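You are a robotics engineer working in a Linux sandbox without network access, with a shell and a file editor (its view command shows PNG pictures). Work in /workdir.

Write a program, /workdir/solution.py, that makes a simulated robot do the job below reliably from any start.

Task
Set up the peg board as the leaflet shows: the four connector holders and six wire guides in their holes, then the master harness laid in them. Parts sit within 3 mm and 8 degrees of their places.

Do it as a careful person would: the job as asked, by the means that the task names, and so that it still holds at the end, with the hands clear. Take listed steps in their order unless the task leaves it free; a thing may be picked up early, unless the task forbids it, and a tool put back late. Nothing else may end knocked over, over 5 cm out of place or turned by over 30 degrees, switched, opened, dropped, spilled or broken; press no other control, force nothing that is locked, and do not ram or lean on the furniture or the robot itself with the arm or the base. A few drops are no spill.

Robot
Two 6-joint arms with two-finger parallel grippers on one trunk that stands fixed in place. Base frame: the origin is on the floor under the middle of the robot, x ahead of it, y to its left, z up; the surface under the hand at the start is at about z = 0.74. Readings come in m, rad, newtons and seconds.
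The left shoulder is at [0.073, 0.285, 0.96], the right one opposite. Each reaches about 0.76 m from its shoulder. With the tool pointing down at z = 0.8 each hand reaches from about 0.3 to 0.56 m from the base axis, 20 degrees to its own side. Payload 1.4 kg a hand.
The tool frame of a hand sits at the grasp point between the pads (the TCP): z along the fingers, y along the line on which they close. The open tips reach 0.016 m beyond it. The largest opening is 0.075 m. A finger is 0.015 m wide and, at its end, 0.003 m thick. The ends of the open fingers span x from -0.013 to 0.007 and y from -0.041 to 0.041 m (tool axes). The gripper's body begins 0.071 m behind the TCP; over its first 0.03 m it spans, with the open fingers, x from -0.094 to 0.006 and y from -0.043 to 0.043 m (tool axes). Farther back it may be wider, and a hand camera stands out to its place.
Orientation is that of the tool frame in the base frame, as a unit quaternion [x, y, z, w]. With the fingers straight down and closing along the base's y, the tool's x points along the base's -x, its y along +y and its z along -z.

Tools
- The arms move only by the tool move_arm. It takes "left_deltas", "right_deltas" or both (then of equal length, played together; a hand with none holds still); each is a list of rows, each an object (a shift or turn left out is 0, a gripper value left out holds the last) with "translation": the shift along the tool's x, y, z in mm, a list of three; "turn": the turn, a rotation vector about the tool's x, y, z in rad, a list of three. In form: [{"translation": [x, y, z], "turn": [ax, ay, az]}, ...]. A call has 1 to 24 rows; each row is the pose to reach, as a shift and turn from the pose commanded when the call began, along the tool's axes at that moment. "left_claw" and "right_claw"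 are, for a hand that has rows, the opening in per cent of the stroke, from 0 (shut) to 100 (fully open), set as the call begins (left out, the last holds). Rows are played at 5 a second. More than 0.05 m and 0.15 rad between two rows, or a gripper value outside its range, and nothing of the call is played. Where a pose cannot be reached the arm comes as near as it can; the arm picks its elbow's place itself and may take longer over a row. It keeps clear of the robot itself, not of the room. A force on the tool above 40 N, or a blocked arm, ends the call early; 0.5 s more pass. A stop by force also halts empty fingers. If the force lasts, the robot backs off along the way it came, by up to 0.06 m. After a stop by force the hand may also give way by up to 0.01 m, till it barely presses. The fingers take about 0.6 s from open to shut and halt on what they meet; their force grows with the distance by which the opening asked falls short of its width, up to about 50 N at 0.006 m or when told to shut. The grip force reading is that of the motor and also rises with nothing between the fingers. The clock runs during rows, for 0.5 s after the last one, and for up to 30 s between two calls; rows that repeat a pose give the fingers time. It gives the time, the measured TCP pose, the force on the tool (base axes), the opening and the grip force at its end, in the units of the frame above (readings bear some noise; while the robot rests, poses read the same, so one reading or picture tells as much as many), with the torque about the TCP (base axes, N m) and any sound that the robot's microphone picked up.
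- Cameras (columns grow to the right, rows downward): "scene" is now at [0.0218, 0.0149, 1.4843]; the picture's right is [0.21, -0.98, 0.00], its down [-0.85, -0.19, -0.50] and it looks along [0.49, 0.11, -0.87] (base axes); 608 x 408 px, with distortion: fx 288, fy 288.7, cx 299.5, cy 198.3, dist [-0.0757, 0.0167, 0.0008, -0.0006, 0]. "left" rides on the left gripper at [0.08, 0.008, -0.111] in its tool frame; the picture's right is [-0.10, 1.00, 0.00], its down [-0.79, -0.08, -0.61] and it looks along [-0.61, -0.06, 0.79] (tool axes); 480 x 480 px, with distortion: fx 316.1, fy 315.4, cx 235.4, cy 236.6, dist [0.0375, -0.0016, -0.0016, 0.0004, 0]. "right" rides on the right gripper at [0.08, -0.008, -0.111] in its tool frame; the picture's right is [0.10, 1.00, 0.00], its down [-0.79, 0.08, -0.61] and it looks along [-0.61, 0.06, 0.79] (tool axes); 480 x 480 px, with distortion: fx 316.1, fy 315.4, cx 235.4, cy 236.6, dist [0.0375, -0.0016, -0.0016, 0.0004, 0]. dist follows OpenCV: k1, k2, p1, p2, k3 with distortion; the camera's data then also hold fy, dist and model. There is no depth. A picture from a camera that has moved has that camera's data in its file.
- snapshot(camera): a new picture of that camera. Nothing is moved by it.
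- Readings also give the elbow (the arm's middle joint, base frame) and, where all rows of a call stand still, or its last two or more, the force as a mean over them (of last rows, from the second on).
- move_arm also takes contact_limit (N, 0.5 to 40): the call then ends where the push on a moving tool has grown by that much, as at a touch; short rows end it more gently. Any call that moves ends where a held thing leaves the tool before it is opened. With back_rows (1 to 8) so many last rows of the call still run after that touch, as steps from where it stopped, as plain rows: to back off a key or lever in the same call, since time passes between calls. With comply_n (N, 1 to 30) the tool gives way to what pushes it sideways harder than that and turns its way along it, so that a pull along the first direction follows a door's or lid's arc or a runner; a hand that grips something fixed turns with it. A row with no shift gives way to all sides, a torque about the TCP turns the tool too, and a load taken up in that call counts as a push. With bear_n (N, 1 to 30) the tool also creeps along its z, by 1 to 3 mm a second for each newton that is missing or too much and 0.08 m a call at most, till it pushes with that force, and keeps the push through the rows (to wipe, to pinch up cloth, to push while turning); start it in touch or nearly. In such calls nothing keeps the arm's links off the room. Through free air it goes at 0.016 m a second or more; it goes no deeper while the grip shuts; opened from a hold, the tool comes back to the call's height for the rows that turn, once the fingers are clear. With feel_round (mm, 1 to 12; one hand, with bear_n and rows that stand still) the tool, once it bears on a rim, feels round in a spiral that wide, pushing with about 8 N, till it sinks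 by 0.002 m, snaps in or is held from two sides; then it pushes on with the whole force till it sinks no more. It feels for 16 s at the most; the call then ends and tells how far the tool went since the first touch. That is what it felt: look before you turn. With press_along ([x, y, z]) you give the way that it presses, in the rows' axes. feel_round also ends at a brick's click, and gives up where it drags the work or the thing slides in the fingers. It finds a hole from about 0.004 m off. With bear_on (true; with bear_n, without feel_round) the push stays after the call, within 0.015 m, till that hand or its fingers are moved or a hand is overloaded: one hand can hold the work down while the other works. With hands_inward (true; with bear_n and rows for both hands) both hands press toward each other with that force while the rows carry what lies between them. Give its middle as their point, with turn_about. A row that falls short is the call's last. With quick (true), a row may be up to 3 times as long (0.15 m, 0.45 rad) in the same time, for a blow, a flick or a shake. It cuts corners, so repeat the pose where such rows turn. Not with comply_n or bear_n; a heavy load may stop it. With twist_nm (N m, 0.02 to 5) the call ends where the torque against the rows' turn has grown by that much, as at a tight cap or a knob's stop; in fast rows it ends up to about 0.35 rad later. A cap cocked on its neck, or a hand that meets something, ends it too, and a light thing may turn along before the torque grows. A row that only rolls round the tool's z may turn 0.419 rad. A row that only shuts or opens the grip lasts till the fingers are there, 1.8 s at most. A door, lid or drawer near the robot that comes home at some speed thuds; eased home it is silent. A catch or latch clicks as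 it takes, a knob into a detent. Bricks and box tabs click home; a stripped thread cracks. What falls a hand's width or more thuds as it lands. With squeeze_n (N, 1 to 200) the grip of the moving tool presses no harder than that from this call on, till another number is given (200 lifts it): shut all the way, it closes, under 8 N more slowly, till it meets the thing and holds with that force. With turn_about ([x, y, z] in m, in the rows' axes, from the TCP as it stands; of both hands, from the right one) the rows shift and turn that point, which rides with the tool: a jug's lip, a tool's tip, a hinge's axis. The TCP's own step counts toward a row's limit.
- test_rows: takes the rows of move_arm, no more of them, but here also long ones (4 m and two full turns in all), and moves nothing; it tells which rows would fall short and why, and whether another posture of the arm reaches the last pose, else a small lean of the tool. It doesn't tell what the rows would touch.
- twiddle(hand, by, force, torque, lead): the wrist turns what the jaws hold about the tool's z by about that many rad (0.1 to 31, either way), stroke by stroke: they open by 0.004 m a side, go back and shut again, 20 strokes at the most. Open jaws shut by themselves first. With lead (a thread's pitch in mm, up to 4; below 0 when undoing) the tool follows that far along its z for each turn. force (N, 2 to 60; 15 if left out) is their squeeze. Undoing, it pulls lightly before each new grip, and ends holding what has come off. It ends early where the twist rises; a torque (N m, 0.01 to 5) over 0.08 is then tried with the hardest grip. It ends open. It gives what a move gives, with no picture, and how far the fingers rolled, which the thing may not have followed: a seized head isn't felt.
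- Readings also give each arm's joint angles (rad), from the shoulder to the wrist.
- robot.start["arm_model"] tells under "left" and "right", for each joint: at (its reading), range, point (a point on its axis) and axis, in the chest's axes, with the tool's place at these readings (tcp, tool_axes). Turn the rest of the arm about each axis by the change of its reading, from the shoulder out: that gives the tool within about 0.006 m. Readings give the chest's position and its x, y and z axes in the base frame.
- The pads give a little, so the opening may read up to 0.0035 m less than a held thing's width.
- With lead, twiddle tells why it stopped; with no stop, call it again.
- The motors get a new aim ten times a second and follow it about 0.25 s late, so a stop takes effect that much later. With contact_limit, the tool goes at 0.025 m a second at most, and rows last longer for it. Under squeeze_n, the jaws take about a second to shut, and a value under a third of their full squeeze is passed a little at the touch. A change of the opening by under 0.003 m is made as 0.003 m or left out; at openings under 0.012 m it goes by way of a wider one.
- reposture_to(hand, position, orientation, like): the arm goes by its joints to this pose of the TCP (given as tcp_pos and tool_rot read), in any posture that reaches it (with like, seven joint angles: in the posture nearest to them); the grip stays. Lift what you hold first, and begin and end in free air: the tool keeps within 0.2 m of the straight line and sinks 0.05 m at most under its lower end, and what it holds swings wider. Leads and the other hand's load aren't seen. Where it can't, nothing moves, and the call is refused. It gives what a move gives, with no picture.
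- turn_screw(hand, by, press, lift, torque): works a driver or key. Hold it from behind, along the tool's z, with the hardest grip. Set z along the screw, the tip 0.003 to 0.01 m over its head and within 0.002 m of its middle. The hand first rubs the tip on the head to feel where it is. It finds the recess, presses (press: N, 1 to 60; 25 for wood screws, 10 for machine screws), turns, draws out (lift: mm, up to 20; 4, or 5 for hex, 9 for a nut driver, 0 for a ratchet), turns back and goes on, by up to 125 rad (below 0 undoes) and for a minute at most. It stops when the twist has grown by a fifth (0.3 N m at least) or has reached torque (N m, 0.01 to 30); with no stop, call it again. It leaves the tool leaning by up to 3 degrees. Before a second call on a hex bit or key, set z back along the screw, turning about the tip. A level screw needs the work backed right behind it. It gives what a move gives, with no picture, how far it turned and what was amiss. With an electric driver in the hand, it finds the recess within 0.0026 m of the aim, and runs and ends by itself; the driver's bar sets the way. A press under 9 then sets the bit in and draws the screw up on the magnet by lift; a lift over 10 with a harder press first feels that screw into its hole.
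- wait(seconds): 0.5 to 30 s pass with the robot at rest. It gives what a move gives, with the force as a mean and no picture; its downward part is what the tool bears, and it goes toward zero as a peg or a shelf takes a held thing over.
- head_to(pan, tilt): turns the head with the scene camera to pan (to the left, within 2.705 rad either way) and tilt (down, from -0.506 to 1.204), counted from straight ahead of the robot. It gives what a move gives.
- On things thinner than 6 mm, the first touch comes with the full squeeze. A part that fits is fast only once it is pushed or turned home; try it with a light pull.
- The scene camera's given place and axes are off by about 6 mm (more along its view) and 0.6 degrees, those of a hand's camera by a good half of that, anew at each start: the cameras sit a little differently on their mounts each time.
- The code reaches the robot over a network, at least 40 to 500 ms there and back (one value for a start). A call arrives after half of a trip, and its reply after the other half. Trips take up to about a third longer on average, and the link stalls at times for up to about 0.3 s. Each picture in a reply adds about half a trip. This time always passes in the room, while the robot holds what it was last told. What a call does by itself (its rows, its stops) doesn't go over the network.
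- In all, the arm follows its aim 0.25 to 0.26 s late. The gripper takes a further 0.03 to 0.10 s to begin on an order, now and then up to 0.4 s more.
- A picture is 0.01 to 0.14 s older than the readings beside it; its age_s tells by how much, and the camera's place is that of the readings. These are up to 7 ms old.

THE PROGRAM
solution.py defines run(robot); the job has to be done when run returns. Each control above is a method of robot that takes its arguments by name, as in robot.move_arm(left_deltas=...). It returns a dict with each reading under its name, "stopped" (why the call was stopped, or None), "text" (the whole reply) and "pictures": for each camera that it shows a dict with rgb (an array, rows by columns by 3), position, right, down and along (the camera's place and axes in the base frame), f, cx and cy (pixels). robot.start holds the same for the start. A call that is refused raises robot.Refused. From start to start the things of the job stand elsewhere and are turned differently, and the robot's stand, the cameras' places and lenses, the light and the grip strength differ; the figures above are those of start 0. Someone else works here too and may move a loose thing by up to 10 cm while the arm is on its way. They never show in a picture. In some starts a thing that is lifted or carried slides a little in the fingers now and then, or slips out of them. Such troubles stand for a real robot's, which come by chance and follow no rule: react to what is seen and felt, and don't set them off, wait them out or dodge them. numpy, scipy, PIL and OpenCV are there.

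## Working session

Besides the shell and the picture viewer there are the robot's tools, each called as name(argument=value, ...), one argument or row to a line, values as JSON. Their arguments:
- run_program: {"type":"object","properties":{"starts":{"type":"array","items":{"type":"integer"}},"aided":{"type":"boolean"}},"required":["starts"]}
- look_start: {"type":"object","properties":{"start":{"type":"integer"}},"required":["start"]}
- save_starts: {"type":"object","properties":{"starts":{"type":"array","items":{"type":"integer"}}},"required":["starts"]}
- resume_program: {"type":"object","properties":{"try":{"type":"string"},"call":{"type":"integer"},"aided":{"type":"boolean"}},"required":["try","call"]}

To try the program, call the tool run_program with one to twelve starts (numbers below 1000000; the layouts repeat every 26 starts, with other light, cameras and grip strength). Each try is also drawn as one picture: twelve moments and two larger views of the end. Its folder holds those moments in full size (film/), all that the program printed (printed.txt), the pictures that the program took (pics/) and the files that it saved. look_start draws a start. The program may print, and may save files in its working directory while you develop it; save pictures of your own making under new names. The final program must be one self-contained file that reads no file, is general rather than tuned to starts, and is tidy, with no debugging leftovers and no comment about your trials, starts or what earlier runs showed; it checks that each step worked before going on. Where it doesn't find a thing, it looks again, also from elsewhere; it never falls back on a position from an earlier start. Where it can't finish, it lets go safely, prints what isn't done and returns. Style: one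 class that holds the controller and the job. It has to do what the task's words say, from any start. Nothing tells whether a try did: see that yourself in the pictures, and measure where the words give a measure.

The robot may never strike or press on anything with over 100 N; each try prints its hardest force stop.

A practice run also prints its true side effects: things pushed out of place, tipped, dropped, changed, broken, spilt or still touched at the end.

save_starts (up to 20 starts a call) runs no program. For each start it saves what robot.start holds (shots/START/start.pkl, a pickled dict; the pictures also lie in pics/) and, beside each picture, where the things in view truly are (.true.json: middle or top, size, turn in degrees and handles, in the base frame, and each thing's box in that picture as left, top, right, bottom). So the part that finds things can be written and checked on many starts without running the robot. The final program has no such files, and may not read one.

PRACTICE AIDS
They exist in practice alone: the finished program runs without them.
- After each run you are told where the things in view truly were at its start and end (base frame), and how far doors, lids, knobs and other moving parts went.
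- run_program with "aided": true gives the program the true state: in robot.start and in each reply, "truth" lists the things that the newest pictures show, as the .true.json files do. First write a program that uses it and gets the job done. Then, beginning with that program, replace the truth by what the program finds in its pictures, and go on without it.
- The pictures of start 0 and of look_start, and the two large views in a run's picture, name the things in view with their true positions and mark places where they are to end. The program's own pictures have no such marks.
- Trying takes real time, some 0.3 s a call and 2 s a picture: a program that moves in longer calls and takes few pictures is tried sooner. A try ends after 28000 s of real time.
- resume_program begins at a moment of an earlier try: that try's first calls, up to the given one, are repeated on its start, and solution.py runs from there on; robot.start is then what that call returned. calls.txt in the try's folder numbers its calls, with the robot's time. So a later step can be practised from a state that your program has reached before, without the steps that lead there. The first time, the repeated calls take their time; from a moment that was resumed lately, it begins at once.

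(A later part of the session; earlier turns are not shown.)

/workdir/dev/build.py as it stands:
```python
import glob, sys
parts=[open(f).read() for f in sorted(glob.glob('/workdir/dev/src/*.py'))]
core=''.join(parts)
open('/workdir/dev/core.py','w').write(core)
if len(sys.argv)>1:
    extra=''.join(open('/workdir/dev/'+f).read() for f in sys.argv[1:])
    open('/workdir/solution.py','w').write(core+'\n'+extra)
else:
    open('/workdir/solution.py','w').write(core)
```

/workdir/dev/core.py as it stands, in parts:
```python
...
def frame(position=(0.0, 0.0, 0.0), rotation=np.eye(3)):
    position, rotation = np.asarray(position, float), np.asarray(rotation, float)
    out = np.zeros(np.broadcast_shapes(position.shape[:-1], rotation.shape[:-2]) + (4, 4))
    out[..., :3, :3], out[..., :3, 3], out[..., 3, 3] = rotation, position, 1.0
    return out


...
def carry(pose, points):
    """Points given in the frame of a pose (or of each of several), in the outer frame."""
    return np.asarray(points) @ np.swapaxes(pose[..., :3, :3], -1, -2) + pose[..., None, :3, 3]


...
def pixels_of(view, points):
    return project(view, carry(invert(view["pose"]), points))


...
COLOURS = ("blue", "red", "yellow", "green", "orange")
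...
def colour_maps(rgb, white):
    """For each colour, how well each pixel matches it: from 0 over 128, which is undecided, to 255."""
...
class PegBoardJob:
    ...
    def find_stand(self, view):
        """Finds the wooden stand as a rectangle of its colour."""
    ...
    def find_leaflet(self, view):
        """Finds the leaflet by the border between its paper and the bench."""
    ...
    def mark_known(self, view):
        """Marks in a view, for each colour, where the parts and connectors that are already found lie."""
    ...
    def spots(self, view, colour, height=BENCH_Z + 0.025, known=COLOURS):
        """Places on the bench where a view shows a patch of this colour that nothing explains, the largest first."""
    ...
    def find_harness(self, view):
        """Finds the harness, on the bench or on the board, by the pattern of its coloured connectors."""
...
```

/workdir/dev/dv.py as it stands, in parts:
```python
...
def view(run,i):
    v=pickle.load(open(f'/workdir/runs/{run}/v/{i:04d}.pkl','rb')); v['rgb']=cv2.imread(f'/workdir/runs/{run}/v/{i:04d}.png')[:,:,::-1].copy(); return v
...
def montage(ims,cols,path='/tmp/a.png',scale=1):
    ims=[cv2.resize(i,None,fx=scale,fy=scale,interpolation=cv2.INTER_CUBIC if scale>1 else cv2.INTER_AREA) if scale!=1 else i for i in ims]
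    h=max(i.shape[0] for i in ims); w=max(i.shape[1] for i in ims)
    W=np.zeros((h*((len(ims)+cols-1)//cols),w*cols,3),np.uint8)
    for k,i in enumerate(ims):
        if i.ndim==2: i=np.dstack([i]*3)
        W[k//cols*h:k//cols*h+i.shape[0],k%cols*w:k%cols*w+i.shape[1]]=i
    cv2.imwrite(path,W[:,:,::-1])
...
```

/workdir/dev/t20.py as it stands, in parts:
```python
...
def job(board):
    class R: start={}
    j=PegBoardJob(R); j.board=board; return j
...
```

```bash
cd /workdir/dev; cat t20.py t23.py t24.py t25.py t10.py; ls /workdir/runs; ls /workdir /workdir/shots | head -50
```

```text
from dv import *
import time
def job(board):
    class R: start={}
    j=PegBoardJob(R); j.board=board; return j
def white(v): return np.median(sample(v['rgb'],pixels_of(v,carry(v['board'],HOLE_GRID[v['found']]+[.018,.018,0]))[None])[0],0).astype(float)
def wire(im,v,C,T,c,S):
    for i in range(8):
        for k in range(i):
            if bin(i^k).count('1')==1:
                P=carry(T,np.linspace(C[i],C[k],20)); L=carry(invert(v['pose']),P); ok=(L[:,2]>0.03)&(np.hypot(L[:,0],L[:,1])<1.5*L[:,2])
                if ok.sum()>1: cv2.polylines(im,[np.round(((project(v,L[ok])+.5)*S-.5)*8).astype(np.int32)],False,c,1,cv2.LINE_AA,3)
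COL={'orange':(255,128,0),'yellow':(255,255,0),'red':(255,0,0),'blue':(0,0,255),'green':(0,255,0)}
def scene_pic(j,v,S=1.8):
    im=cv2.resize(v['rgb'],None,fx=S,fy=S,interpolation=cv2.INTER_CUBIC)
    if j.stand is not None: wire(im,v,STAND,j.stand,(0,255,255),S)
    if j.leaflet is not None: wire(im,v,LEAFLET,j.leaflet,(255,0,255),S)
    if j.harness['pose'] is not None:
        for p in pixels_of(v,carry(j.harness['pose'],HARNESS['edges'][:,0])): cv2.circle(im,tuple(((p+.5)*S).astype(int)),0,(255,255,255),1)
    j.mark_known(v); n=[]
    for c in COLOURS:
        sp=j.spots(v,c); n.append(len(sp))
        for s in sp:
            p=tuple(((pixels_of(v,[s])[0]+.5)*S).astype(int)); cv2.circle(im,p,16,(255,255,255),3); cv2.circle(im,p,16,COL[c],2)
    return im[int(40*S):int(320*S),int(30*S):int(560*S)],n
if __name__=='__main__':
  ims=[]
  for r in ['008_start11','008_start13','008_start8','010_start10','010_start5','012_start9']:
    v=view(r,2); v['maps']=colour_maps(v['rgb'],white(v)); j=job(v['board']); t=time.time()
    j.find_stand(v); t1=time.time(); j.find_leaflet(v); t2=time.time(); j.find_harness(v); t3=time.time()
    im,n=scene_pic(j,v); ims.append(im); print(r,n,round(t1-t,2),round(t2-t1,2),round(t3-t2,2))
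  montage(ims,2)
from t20 import *
import sys,re
def load(run):
    pass
    L=open(f'/workdir/runs/{run}/log.txt').read(); a=L.split('SURVEY')[1].split('DONE')[0]
    ids=[int(x) for x in re.findall(r'view (\d+)',a)]
    def V(i):
        v=view(run,i); v['maps']=colour_maps(v['rgb'],v['white']); return v
    sc=V(2); j=job(sc['board']); j.find_stand(sc); j.find_leaflet(sc); j.find_harness(sc)
    vs=[v for v in map(V,ids) if v['camera']=='right' or 0]
    bc=j.board[:3,3]; tb=np.array([round((bc[0]+0.02)/0.05)*0.05-0.02,round((bc[1]-0.025)/0.05)*0.05+0.025,0.761]); W=j.board@frame(-tb)
    return j,sc,vs,W,sc['truth']
def overlay(part,v,S=3,half=42):
    shape,T=SHAPES[part['kind']],part['pose']; c=np.round(pixels_of(v,carry(T,[shape['middle']]))[0])
    im=cv2.resize(cv2.getRectSubPix(v['rgb'],(2*half+1,)*2,tuple(map(float,c))),None,fx=S,fy=S,interpolation=cv2.INTER_CUBIC)
    im=(255*(im/255.)**0.8).astype(np.uint8)
    P,_=visible_edges(shape,carry(invert(T),v['pose'][None,:3,3])[0],False)
    for p in pixels_of(v,carry(T,P)): cv2.circle(im,tuple(np.round(((p-c+half+.5)*S-.5)*8).astype(int)),3,(255,255,255),-1,cv2.LINE_AA,3)
    return im[::-1,::-1].copy()
def compare(part,W,truth):
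    shape,T=SHAPES[part['kind']],invert(W)@part['pose']; c=carry(T,[shape['middle']])[0]
    t=min([t for t in truth if part['kind'] in t['name']],key=lambda t:np.linalg.norm(t['centre']-c))
    return 'err %s low %.1f tilt %.0f/%d yaw %.0f/%.0f'%(np.round((c-t['centre'])*1000,1),1000*(carry(part['pose'],shape['corners'])[:,2].min()-BENCH_Z),np.degrees(np.arccos(T[2,2])),t['tilt'],np.degrees(np.arctan2(T[1,0],T[0,0])),t['yaw'])
if __name__=='__main__':
  ims=[]
  for run in sys.argv[1:]:
    j,sc,vs,W,truth=load(run); s0=j.stand; j.refine_stand(vs); st=[t for t in truth if 'stand' in t['name']][0]
    print(run,'stand err',np.round((carry(invert(W),s0[None,:3,3])[0]-st['centre'])[:2]*1000,1),np.round((carry(invert(W),j.stand[None,:3,3])[0]-st['centre'])[:2]*1000,1))
    for part in j.parts:
        for v in vs+[sc]: j.mark_known(v)
        for sp in j.spots(sc,part['colour']):
            t=time.time(); r=j.identify(part,sp,vs)
            if r is None: print(part['colour'],'none',sp); continue
            part['pose']=r['pose']; print(' %-6s n%d share %.2f lead %.2f'%(part['colour'],len(r['views']),r['share'],r['lead']),compare(part,W,truth),'t %.1f'%(time.time()-t)); ims+=[overlay(part,v) for v in r['views'][:2]]
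            break
  montage(ims,8,scale=0.95)
from t23 import *
def known(run):
    try: return pickle.load(open(f'/tmp/known_{run}.pkl','rb'))
    except FileNotFoundError: pass
    j,sc,vs,W,truth=load(run); j.refine_stand(vs)
    for part in j.parts:
        for v in vs+[sc]: j.mark_known(v)
        for sp in j.spots(sc,part['colour'])+[p for v in vs for p in j.spots(v,part['colour'])][:4]:
            r=j.identify(part,sp,vs)
            if r and r['share']>0.5: part['pose']=r['pose']; break
    d={k:getattr(j,k) for k in('board','stand','leaflet','parts','harness')}; pickle.dump(d,open(f'/tmp/known_{run}.pkl','wb')); return d
def describe(j,p,T):
    L=invert(j.board)@T; return '(%.0f,%.0f t%.0f)'%(*L[:2,3]*1000,np.degrees(np.arccos(np.clip(L[2,2],-1,1))))
if __name__=='__main__':
  print({k:len(g['pose']) for k,g in GRASPS.items()})
  for run in sys.argv[1:]:
    j=job(None); j.__dict__.update(known(run)); print(run,j.board[:2,3])
    for p in j.parts+[j.harness]:
        if p['pose'] is None: print('none'); continue
        t=time.time(); c,m=j.plan(p,j.goals(p),3)
        if m is None: print(' ',p['colour'],describe(j,p,p['pose']),'NO PLAN %.1fs'%(time.time()-t)); continue
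        G=GRASPS[p['kind']]; g=G['pose'][m[1]]
        print(' ',p['colour'],describe(j,p,p['pose']),'cost %.1f'%c,m[0],'w%.0f'%(1000*G['width'][m[1]]),'lean %.0f>%.0f'%tuple(np.degrees(np.arccos(-(T@g)[2,2].clip(-1,1))) for T in(p['pose'],m[2])),'to',describe(j,p,m[2]),'%.1fs'%(time.time()-t))
from t24 import *
def why(j,p,hand='right',top=6,pose=None):
    kind=p['kind']; G=GRASPS[kind]; pose=p['pose'] if pose is None else pose; tools=pose@G['pose']; blocks=j.obstacles(p)
    k=np.flatnonzero((tools[:,2,2]<-0.3)&(np.abs(tools[:,2,1])<0.85)); tools=tools[k]
    low,high=(j.joints_for(hand,shifted(tools,r*EZ),rounds=1) for r in(0,FREE_HEIGHT-lowest(kind,pose)))
    jr=np.minimum(joint_room(low),joint_room(high)+.02); tg=np.minimum(trunk_gap(hand,low),trunk_gap(hand,high))
    c,r=gripper_spheres(G['width'][k]+0.008); fr=np.min([clearance(carry(shifted(tools,x*way_out(tools)),c),r,blocks+blocks_of(kind,pose),0.005) for x in(0,.008,.02,.04)],0)
    ok=[jr>0.05,tg>0.007,fr>0.0008]; print('n',len(k),'joint',ok[0].sum(),'trunk',ok[1].sum(),'finger',ok[2].sum(),'j&t',(ok[0]&ok[1]).sum(),'j&f',(ok[0]&ok[2]).sum(),'all',np.all(ok,0).sum())
    sc=np.minimum(np.minimum((jr-0.05)*0.03,tg-0.007),fr-0.0008)
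    for i in np.argsort(-sc)[:top]: print('   w%.0f jr %.2f trunk %.1f finger %.1f lean %.0f z %s y %s tip %s'%(G['width'][k[i]]*1000,jr[i],tg[i]*1000,fr[i]*1000,np.degrees(np.arccos(-tools[i,2,2])),tools[i,:3,2].round(2),tools[i,:3,1].round(2),(carry(G['pose'][k[i]],[[0,0,0.0155]])[0]*1000).round(0)),low[i].round(2))
if __name__=='__main__':
  ims=[]
  for run,i in(('014_start0',3),('014_start0',4),('014_start1',3)):
    j=job(None); j.__dict__.update(known(run)); p=j.parts[i]; print(run,p['colour'],'axis',p['pose'][:3,2].round(2),'x',p['pose'][:3,0].round(2)); why(j,p,top=4)
    _,sc,vs,W,tr=load(run); c=p['pose'][None,:3,3]; vs=sorted([v for v in vs if in_sight(v,c,[],30)[0]],key=lambda v:np.linalg.norm(v['pose'][:3,3]-c))
    ims+=[overlay(p,v,2,90) for v in vs[:4]]
  montage(ims,4)
import json,glob,numpy as np,cv2
from dv import montage
ims=[]
for s in range(20):
    T={}
    for c in('scene','left','right'):
        for t in json.load(open(f'/workdir/shots/{s}/pics/000_{c}.true.json'))['things']: T[(t['name'],tuple(t['centre']))]=t
    print(s,' | '.join('%s %.0f,%.0f,%.0f y%.0f t%d'%({'wire guide':'g','connector holder':'h','master harness':'M','peg stand':'S'}.get(t['name'],t['name']),*(np.array(t['centre'])*1000-[0,0,740]),t['yaw'],t['tilt']) for t in T.values()))
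002_start1
003_start2
005_start2
005_start29
005_start6
006_start2
006_start37
006_start6
007_start11
007_start13
007_start8
008_start11
008_start13
008_start8
009_start1
009_start2
009_start3
010_start10
010_start5
011_start10
011_start5
012_start10
012_start5
012_start9
013_start10
013_start5
013_start9
014_start0
014_start1
014_start2
014_start3
014_start4
014_start5
015_start5
016_start10
016_start11
016_start3
016_start5
016_start6
016_start7
016_start8
016_start9
/workdir:
dev
pics
runs
shots
solution.py
start0

/workdir/shots:
0
1
10
11
12
13
14
15
16
17
18
19
2
28
29
3
30
31
32
33
4
5
54
55
6
7
8
9
```

View /workdir/start0/pics/000_scene.png

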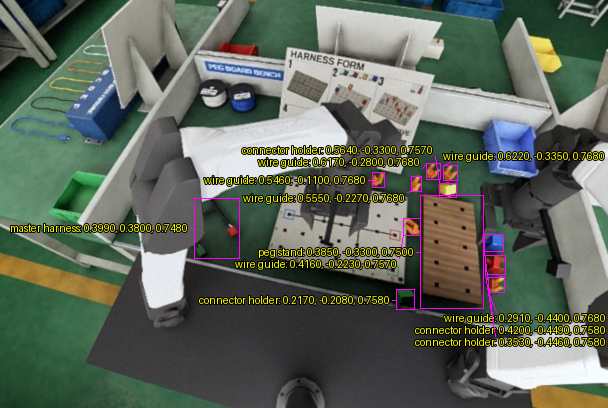

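```bash
cd /workdir/dev; python3 build.py; python3 t23.py 014_start2 014_start3 2>&1 | tail -30; python3 t10.py 2>/dev/null | cut -c1-420 | head -8
```

```text
014_start2 stand err [-1.  1.] [0.5 0.1]
 blue   n4 share 0.93 lead 0.36 err [1.4 0.9 1. ] low 0.9 tilt 90/90 yaw 31/-92 t 0.5
 red    n6 share 0.83 lead 0.23 err [ 2.4 -0.2 -1.8] low -1.9 tilt 2/0 yaw -26/-26 t 0.7
 yellow n5 share 0.81 lead 0.21 err [ 0.4  1.3 -1.1] low -1.1 tilt 1/0 yaw -135/-134 t 0.7
 orange n4 share 0.87 lead 1.09 err [0.5 0.4 1.6] low 1.6 tilt 0/0 yaw 95/-85 t 0.4
 orange n6 share 0.91 lead 1.20 err [0.2 0.5 1.5] low 1.4 tilt 0/0 yaw -162/18 t 0.4
 orange n4 share 0.89 lead 1.01 err [-0.2  0.4  0.2] low 0.2 tilt 0/0 yaw -125/-125 t 0.3
 orange n6 share 0.89 lead 1.14 err [ 0.3  0.8 -0.6] low -0.7 tilt 0/0 yaw 99/99 t 0.6
 orange n4 share 0.79 lead 0.88 err [0.1 0.2 1.9] low 1.7 tilt 89/90 yaw 21/-159 t 0.4
 orange n6 share 0.91 lead 1.18 err [-0.6  0.5  0.4] low 0.4 tilt 0/0 yaw -105/-104 t 0.5
014_start3 stand err [-1.  1.] [ 0.5 -0.2]
 blue   n5 share 0.81 lead 0.25 err [ 0.6 -0.1  0.4] low 0.7 tilt 48/48 yaw -93/-93 t 0.6
 red    n4 share 0.89 lead 0.28 err [-2.5  1.   0.2] low 0.2 tilt 1/0 yaw 54/54 t 0.5
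 yellow n4 share 0.56 lead 0.20 err [ 6.8 -0.8  5.9] low 7.8 tilt 74/0 yaw -16/165 t 0.5
 green  n4 share 0.72 lead 0.18 err [ 0.4 -0.1  0.4] low 0.7 tilt 48/48 yaw 165/164 t 0.5
 orange n5 share 0.81 lead 1.05 err [0.6 0.7 0.2] low 0.2 tilt 0/0 yaw -88/93 t 0.4
 orange n4 share 0.81 lead 1.10 err [0.1 0.4 0.2] low 0.1 tilt 0/0 yaw 169/-10 t 0.3
 orange n3 share 0.92 lead 1.20 err [ 0.9 -0.3  0.9] low 0.9 tilt 0/0 yaw 168/-12 t 0.2
 orange n4 share 0.75 lead 0.92 err [ 0.  -0.2  0.3] low 0.2 tilt 0/0 yaw -174/7 t 0.4
 orange n5 share 0.92 lead 1.22 err [-0.2  0.5  0.3] low 0.3 tilt 0/0 yaw 117/117 t 0.5
 orange n4 share 0.92 lead 1.10 err [1.  0.7 1.6] low 1.6 tilt 0/0 yaw -142/37 t 0.3
0 g 291,-440,28 y-100 t0 | g 416,-223,17 y-90 t62 | g 555,-227,28 y-83 t0 | g 546,-110,28 y35 t0 | g 617,-280,28 y-51 t0 | g 622,-335,28 y-52 t0 | h 420,-449,18 y-85 t90 | h 564,-330,17 y-64 t46 | h 353,-446,18 y69 t90 | h 217,-208,18 y-165 t48 | M 399,380,8 y-131 t0 | S 385,-330,10 y-90 t0
1 g 443,-335,16 y90 t64 | g 207,-194,28 y163 t0 | g 573,-269,28 y143 t0 | g 249,-562,28 y-99 t0 | g 586,-331,28 y-70 t0 | g 525,-328,28 y68 t0 | h 323,-554,21 y5 t0 | h 539,-103,17 y68 t46 | h 552,-174,21 y11 t0 | h 287,-322,18 y-99 t48 | M 474,271,8 y-112 t0 | S 385,-430,10 y-90 t0
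2 g 611,-243,28 y-104 t0 | g 455,-280,28 y-125 t0 | g 635,-153,28 y99 t0 | g 460,-543,28 y-85 t0 | g 428,-563,14 y-159 t90 | g 583,-515,28 y18 t0 | h 396,-489,18 y-92 t90 | h 612,-73,21 y-134 t0 | h 613,-385,21 y-26 t0 | h 253,-251,18 y-172 t90 | M 439,288,8 y97 t0 | wire spool 320,-785,30 y0 t0 | parts bin 340,675,37 y-178 t0 | S 435,-380,10 y-90 t0
3 g 602,-292,28 y117 t0 | g 258,-431,28 y-10 t0 | g 316,-594,28 y-12 t0 | g 276,-367,28 y93 t0 | g 514,-598,28 y37 t0 | g 278,-284,28 y7 t0 | h 532,-376,18 y-93 t48 | h 608,-207,21 y165 t0 | h 703,-470,21 y54 t0 | h 260,-208,18 y164 t48 | M 488,219,8 y105 t0 | S 435,-480,10 y-90 t0
4 g 309,-462,28 y-8 t0 | g 232,-448,28 y21 t0 | g 545,-51,28 y-160 t0 | g 218,-234,28 y99 t0 | g 390,-498,28 y-164 t0 | g 630,-263,28 y-32 t0 | h 302,-227,18 y-89 t48 | h 506,-434,17 y9 t46 | h 581,-200,21 y71 t0 | h 492,-225,21 y1 t0 | M 398,362,8 y132 t0 | S 385,-330,10 y-90 t0
5 g 276,-364,28 y-158 t0 | g 268,-478,28 y-48 t0 | g 272,-209,28 y-158 t0 | g 389,-588,28 y78 t0 | g 698,-483,28 y-81 t0 | g 424,-642,28 y-108 t0 | h 624,-361,21 y90 t0 | h 447,-584,21 y14 t0 | h 541,-666,21 y-88 t0 | h 673,-433,21 y44 t0 | M 411,234,8 y-101 t0 | S 435,-480,10 y-90 t0
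6 g 330,-396,28 y67 t0 | g 388,-395,28 y35 t0 | g 560,-423,28 y-105 t0 | g 655,-46,28 y174 t0 | g 619,-123,8 y123 t90 | g 634,101,28 y25 t0 | h 360,-178,17 y2 t90 | h 713,-328,21 y27 t0 | h 640,-428,21 y-90 t0 | h 623,-177,21 y38 t0 | M 461,468,8 y-63 t0 | wire spool 320,-685,30 y0 t0 | S 435,-280,10 y-90 t0 | parts bin 340,775,37 y-178 t0
7 g 281,-508,28 y124 t0 | g 236,-433,28 y98 t0 | g 571,-191,28 y59 t0 | g 516,-441,28 y-144 t0 | g 360,-231,20 y0 t53 | g 227,-221,28 y0 t0 | h 337,-451,17 y1 t90 | h 565,76,21 y15 t0 | h 431,-492,21 y73 t0 | h 350,-503,17 y168 t46 | M 439,403,8 y-161 t0 | wire spool 270,-735,30 y0 t0 | S 385,-330,10 y-90 t0
```

View /tmp/a.png

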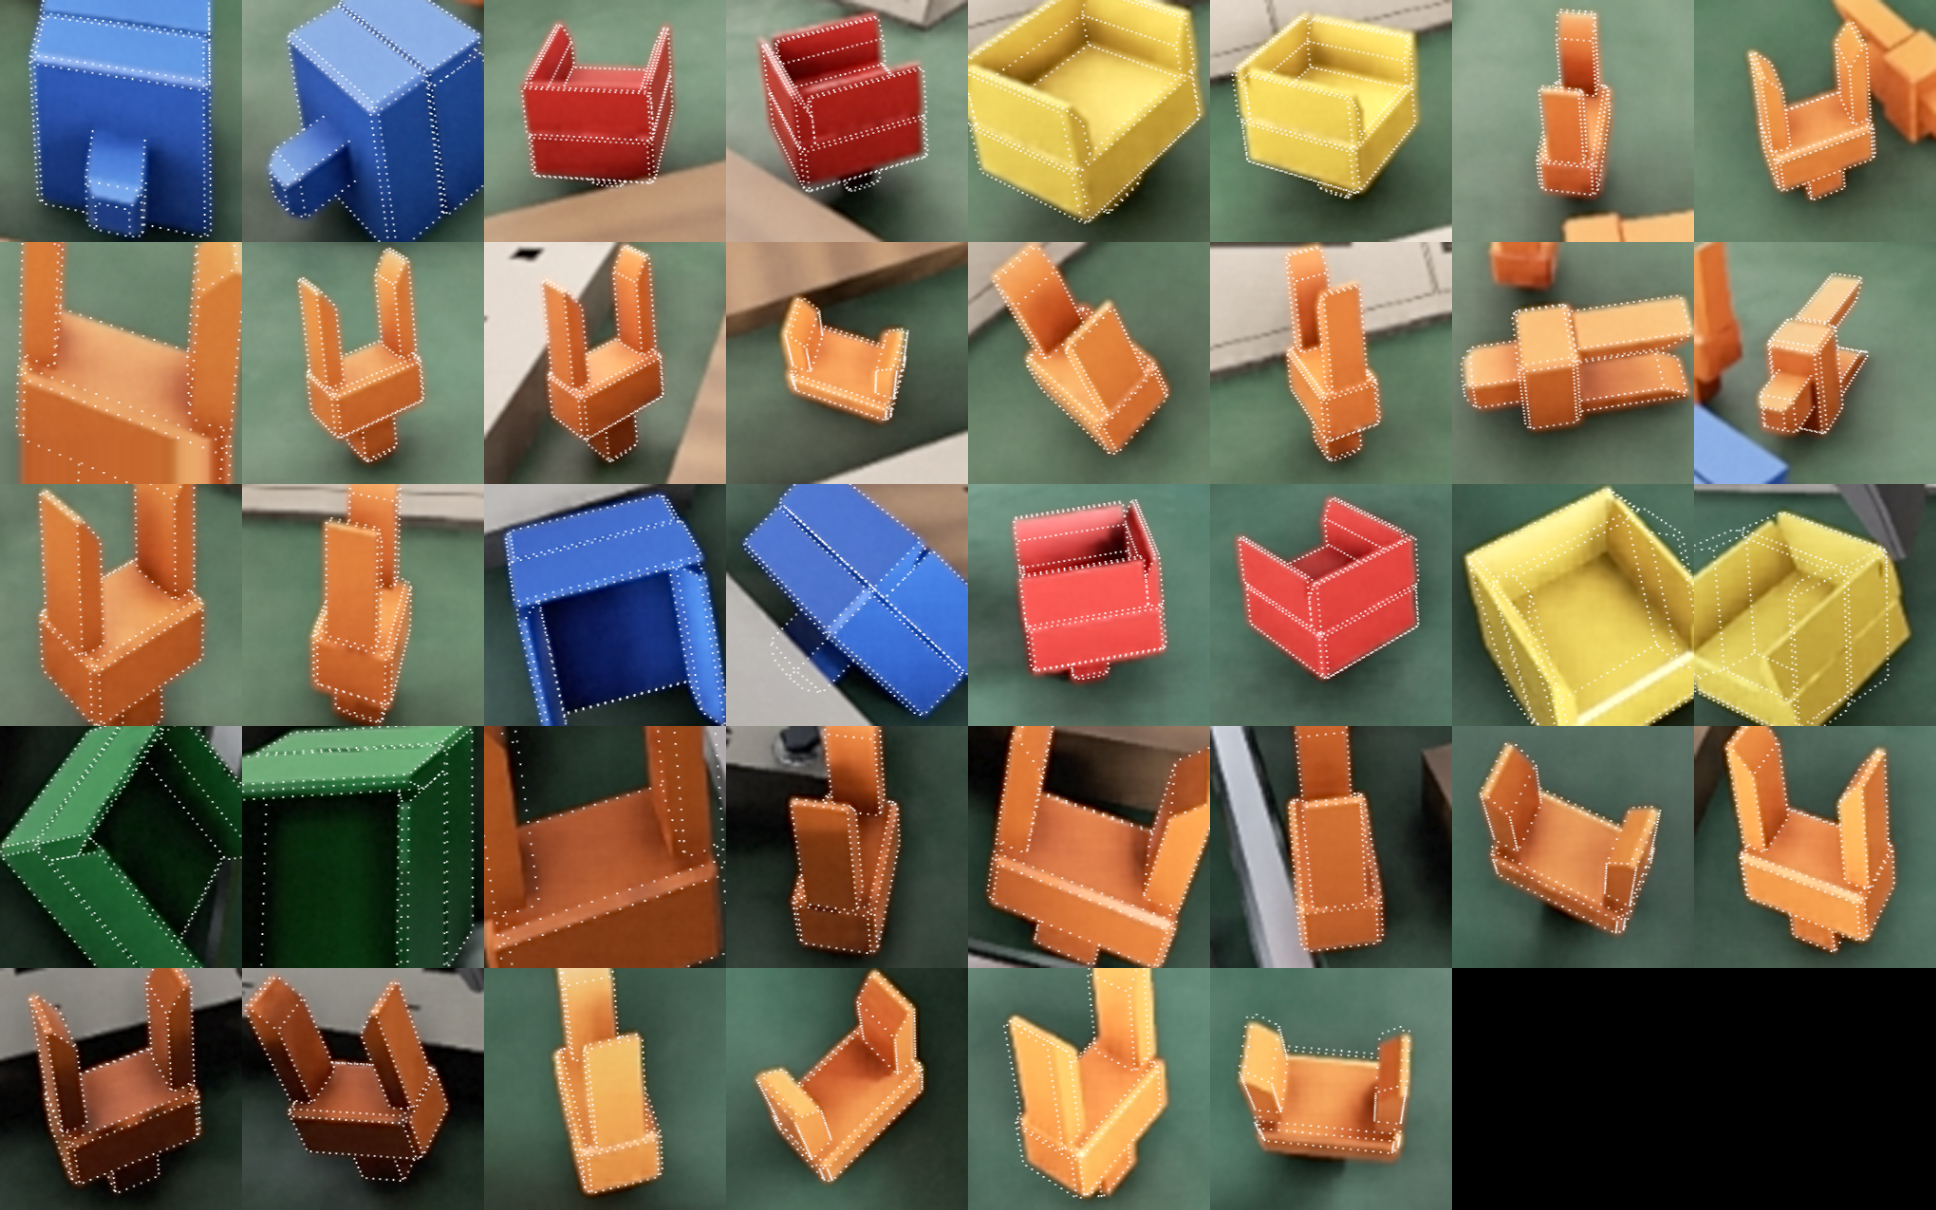

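```bash
cd /workdir/dev; cat > t26.py <<'EOF'
from t23 import *
ims=[]
for run in ['014_start2','016_start9','016_start3','016_start7','014_start0','014_start4','016_start10','016_start11']:
    v=view(run,2); v['maps']=colour_maps(v['rgb'],v['white']); j=job(v['board']); j.find_stand(v); j.find_leaflet(v); j.find_harness(v); j.mark_known(v)
    bc=j.board[:3,3]; tb=np.array([round((bc[0]+0.02)/0.05)*0.05-0.02,round((bc[1]-0.025)/0.05)*0.05+0.025,0.761]); W=j.board@frame(-tb)
    sp=[(c,p) for c in COLOURS for p in j.spots(v,c)]
    print(run,len(sp),[c for c,p in sp])
    for t in v['truth']:
        if 'guide' in t['name'] or 'holder' in t['name']:
            p=carry(W,[t['centre']])[0]; d=min(np.linalg.norm((p-q)[:2]) for c,q in sp)
            if d>0.02:
                px=pixels_of(v,[p])[0]; print('  missed',t['name'],t['centre'],t['tilt'],px,d)
                cr=lambda im:cv2.resize(cv2.getRectSubPix(im,(61,61),tuple(map(float,px))),None,fx=6,fy=6,interpolation=cv2.INTER_NEAREST)
                ims+=[cr(v['rgb']),cr((255*(v['rgb']/255.)**0.5).astype(np.uint8)),cr(v['maps']['green'])]
                print(v['white']); print(v['rgb'][int(px[1])-4:int(px[1])+5:2,int(px[0])-4:int(px[0])+5:2].reshape(5,-1))
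montage(ims,3)
EOF
python3 t26.py
```

```text
014_start2 9 ['blue', 'red', 'yellow', 'orange', 'orange', 'orange', 'orange', 'orange', 'orange']
  missed connector holder [0.253, -0.251, 0.758] 90 [389.1247 253.8555] 0.20578777730334616
[212. 193. 178.]
[[ 62 124  67 103 183 109 107 184 112 115 183 118 111 187 116]
 [111 187 117 110 189 115 103 184 110 107 185 114 105 186 112]
 [118 195 122 108 188 116 109 186 110 106 187 109 103 183 108]
 [ 97 172 104  83 163  89  91 172  97 109 188 112 106 186 111]
 [ 73 151  78 108 188 114 106 186 111 110 189 114 107 187 111]]
016_start9 9 ['blue', 'red', 'yellow', 'green', 'orange', 'orange', 'orange', 'orange', 'orange']
  missed wire guide [0.493, -0.277, 0.768] 0 [366.3597 171.6432] 0.04190251927148004
[221. 217. 211.]
[[ 25  37  28  37  31  18 115  48  16 239 122  61 213 121  65]
 [ 30  34  22 110  66  35 199  99  43 226 104  40 186 103  56]
 [ 49  35  14 190 108  55 251 136  62 255 143  66 197 127  75]
 [100  54  21 219 115  54 238 120  47 247 147  75 117  79  40]
 [177 103  63 242 132  68 239 127  59 201 128  75  56  51  28]]
016_start3 10 ['blue', 'red', 'yellow', 'green', 'orange', 'orange', 'orange', 'orange', 'orange', 'orange']
016_start7 10 ['blue', 'red', 'yellow', 'green', 'orange', 'orange', 'orange', 'orange', 'orange', 'orange']
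014_start0 10 ['blue', 'red', 'yellow', 'green', 'orange', 'orange', 'orange', 'orange', 'orange', 'orange']
014_start4 10 ['blue', 'red', 'yellow', 'green', 'orange', 'orange', 'orange', 'orange', 'orange', 'orange']
016_start10 10 ['blue', 'red', 'yellow', 'green', 'orange', 'orange', 'orange', 'orange', 'orange', 'orange']
016_start11 10 ['blue', 'red', 'yellow', 'green', 'orange', 'orange', 'orange', 'orange', 'orange', 'orange']
  missed wire guide [0.477, -0.48, 0.748] 90 [438.4997 169.3867] 0.02174751620515654
[166. 161. 147.]
[[ 38  30   6 182 128  81 178 109  60  49  29   2  31  43  30]
 [179 128  78 213 130  64 171 100  48  44  19   0  19  20   6]
 [178  98  45 217 128  62 217 130  62 196 125  71  57   6   0]
 [188 101  44 218 130  63 223 131  65 213 119  54 197 110  54]
 [224 143  76 229 140  72 171  76  16 220 132  75 177 115  67]]
```

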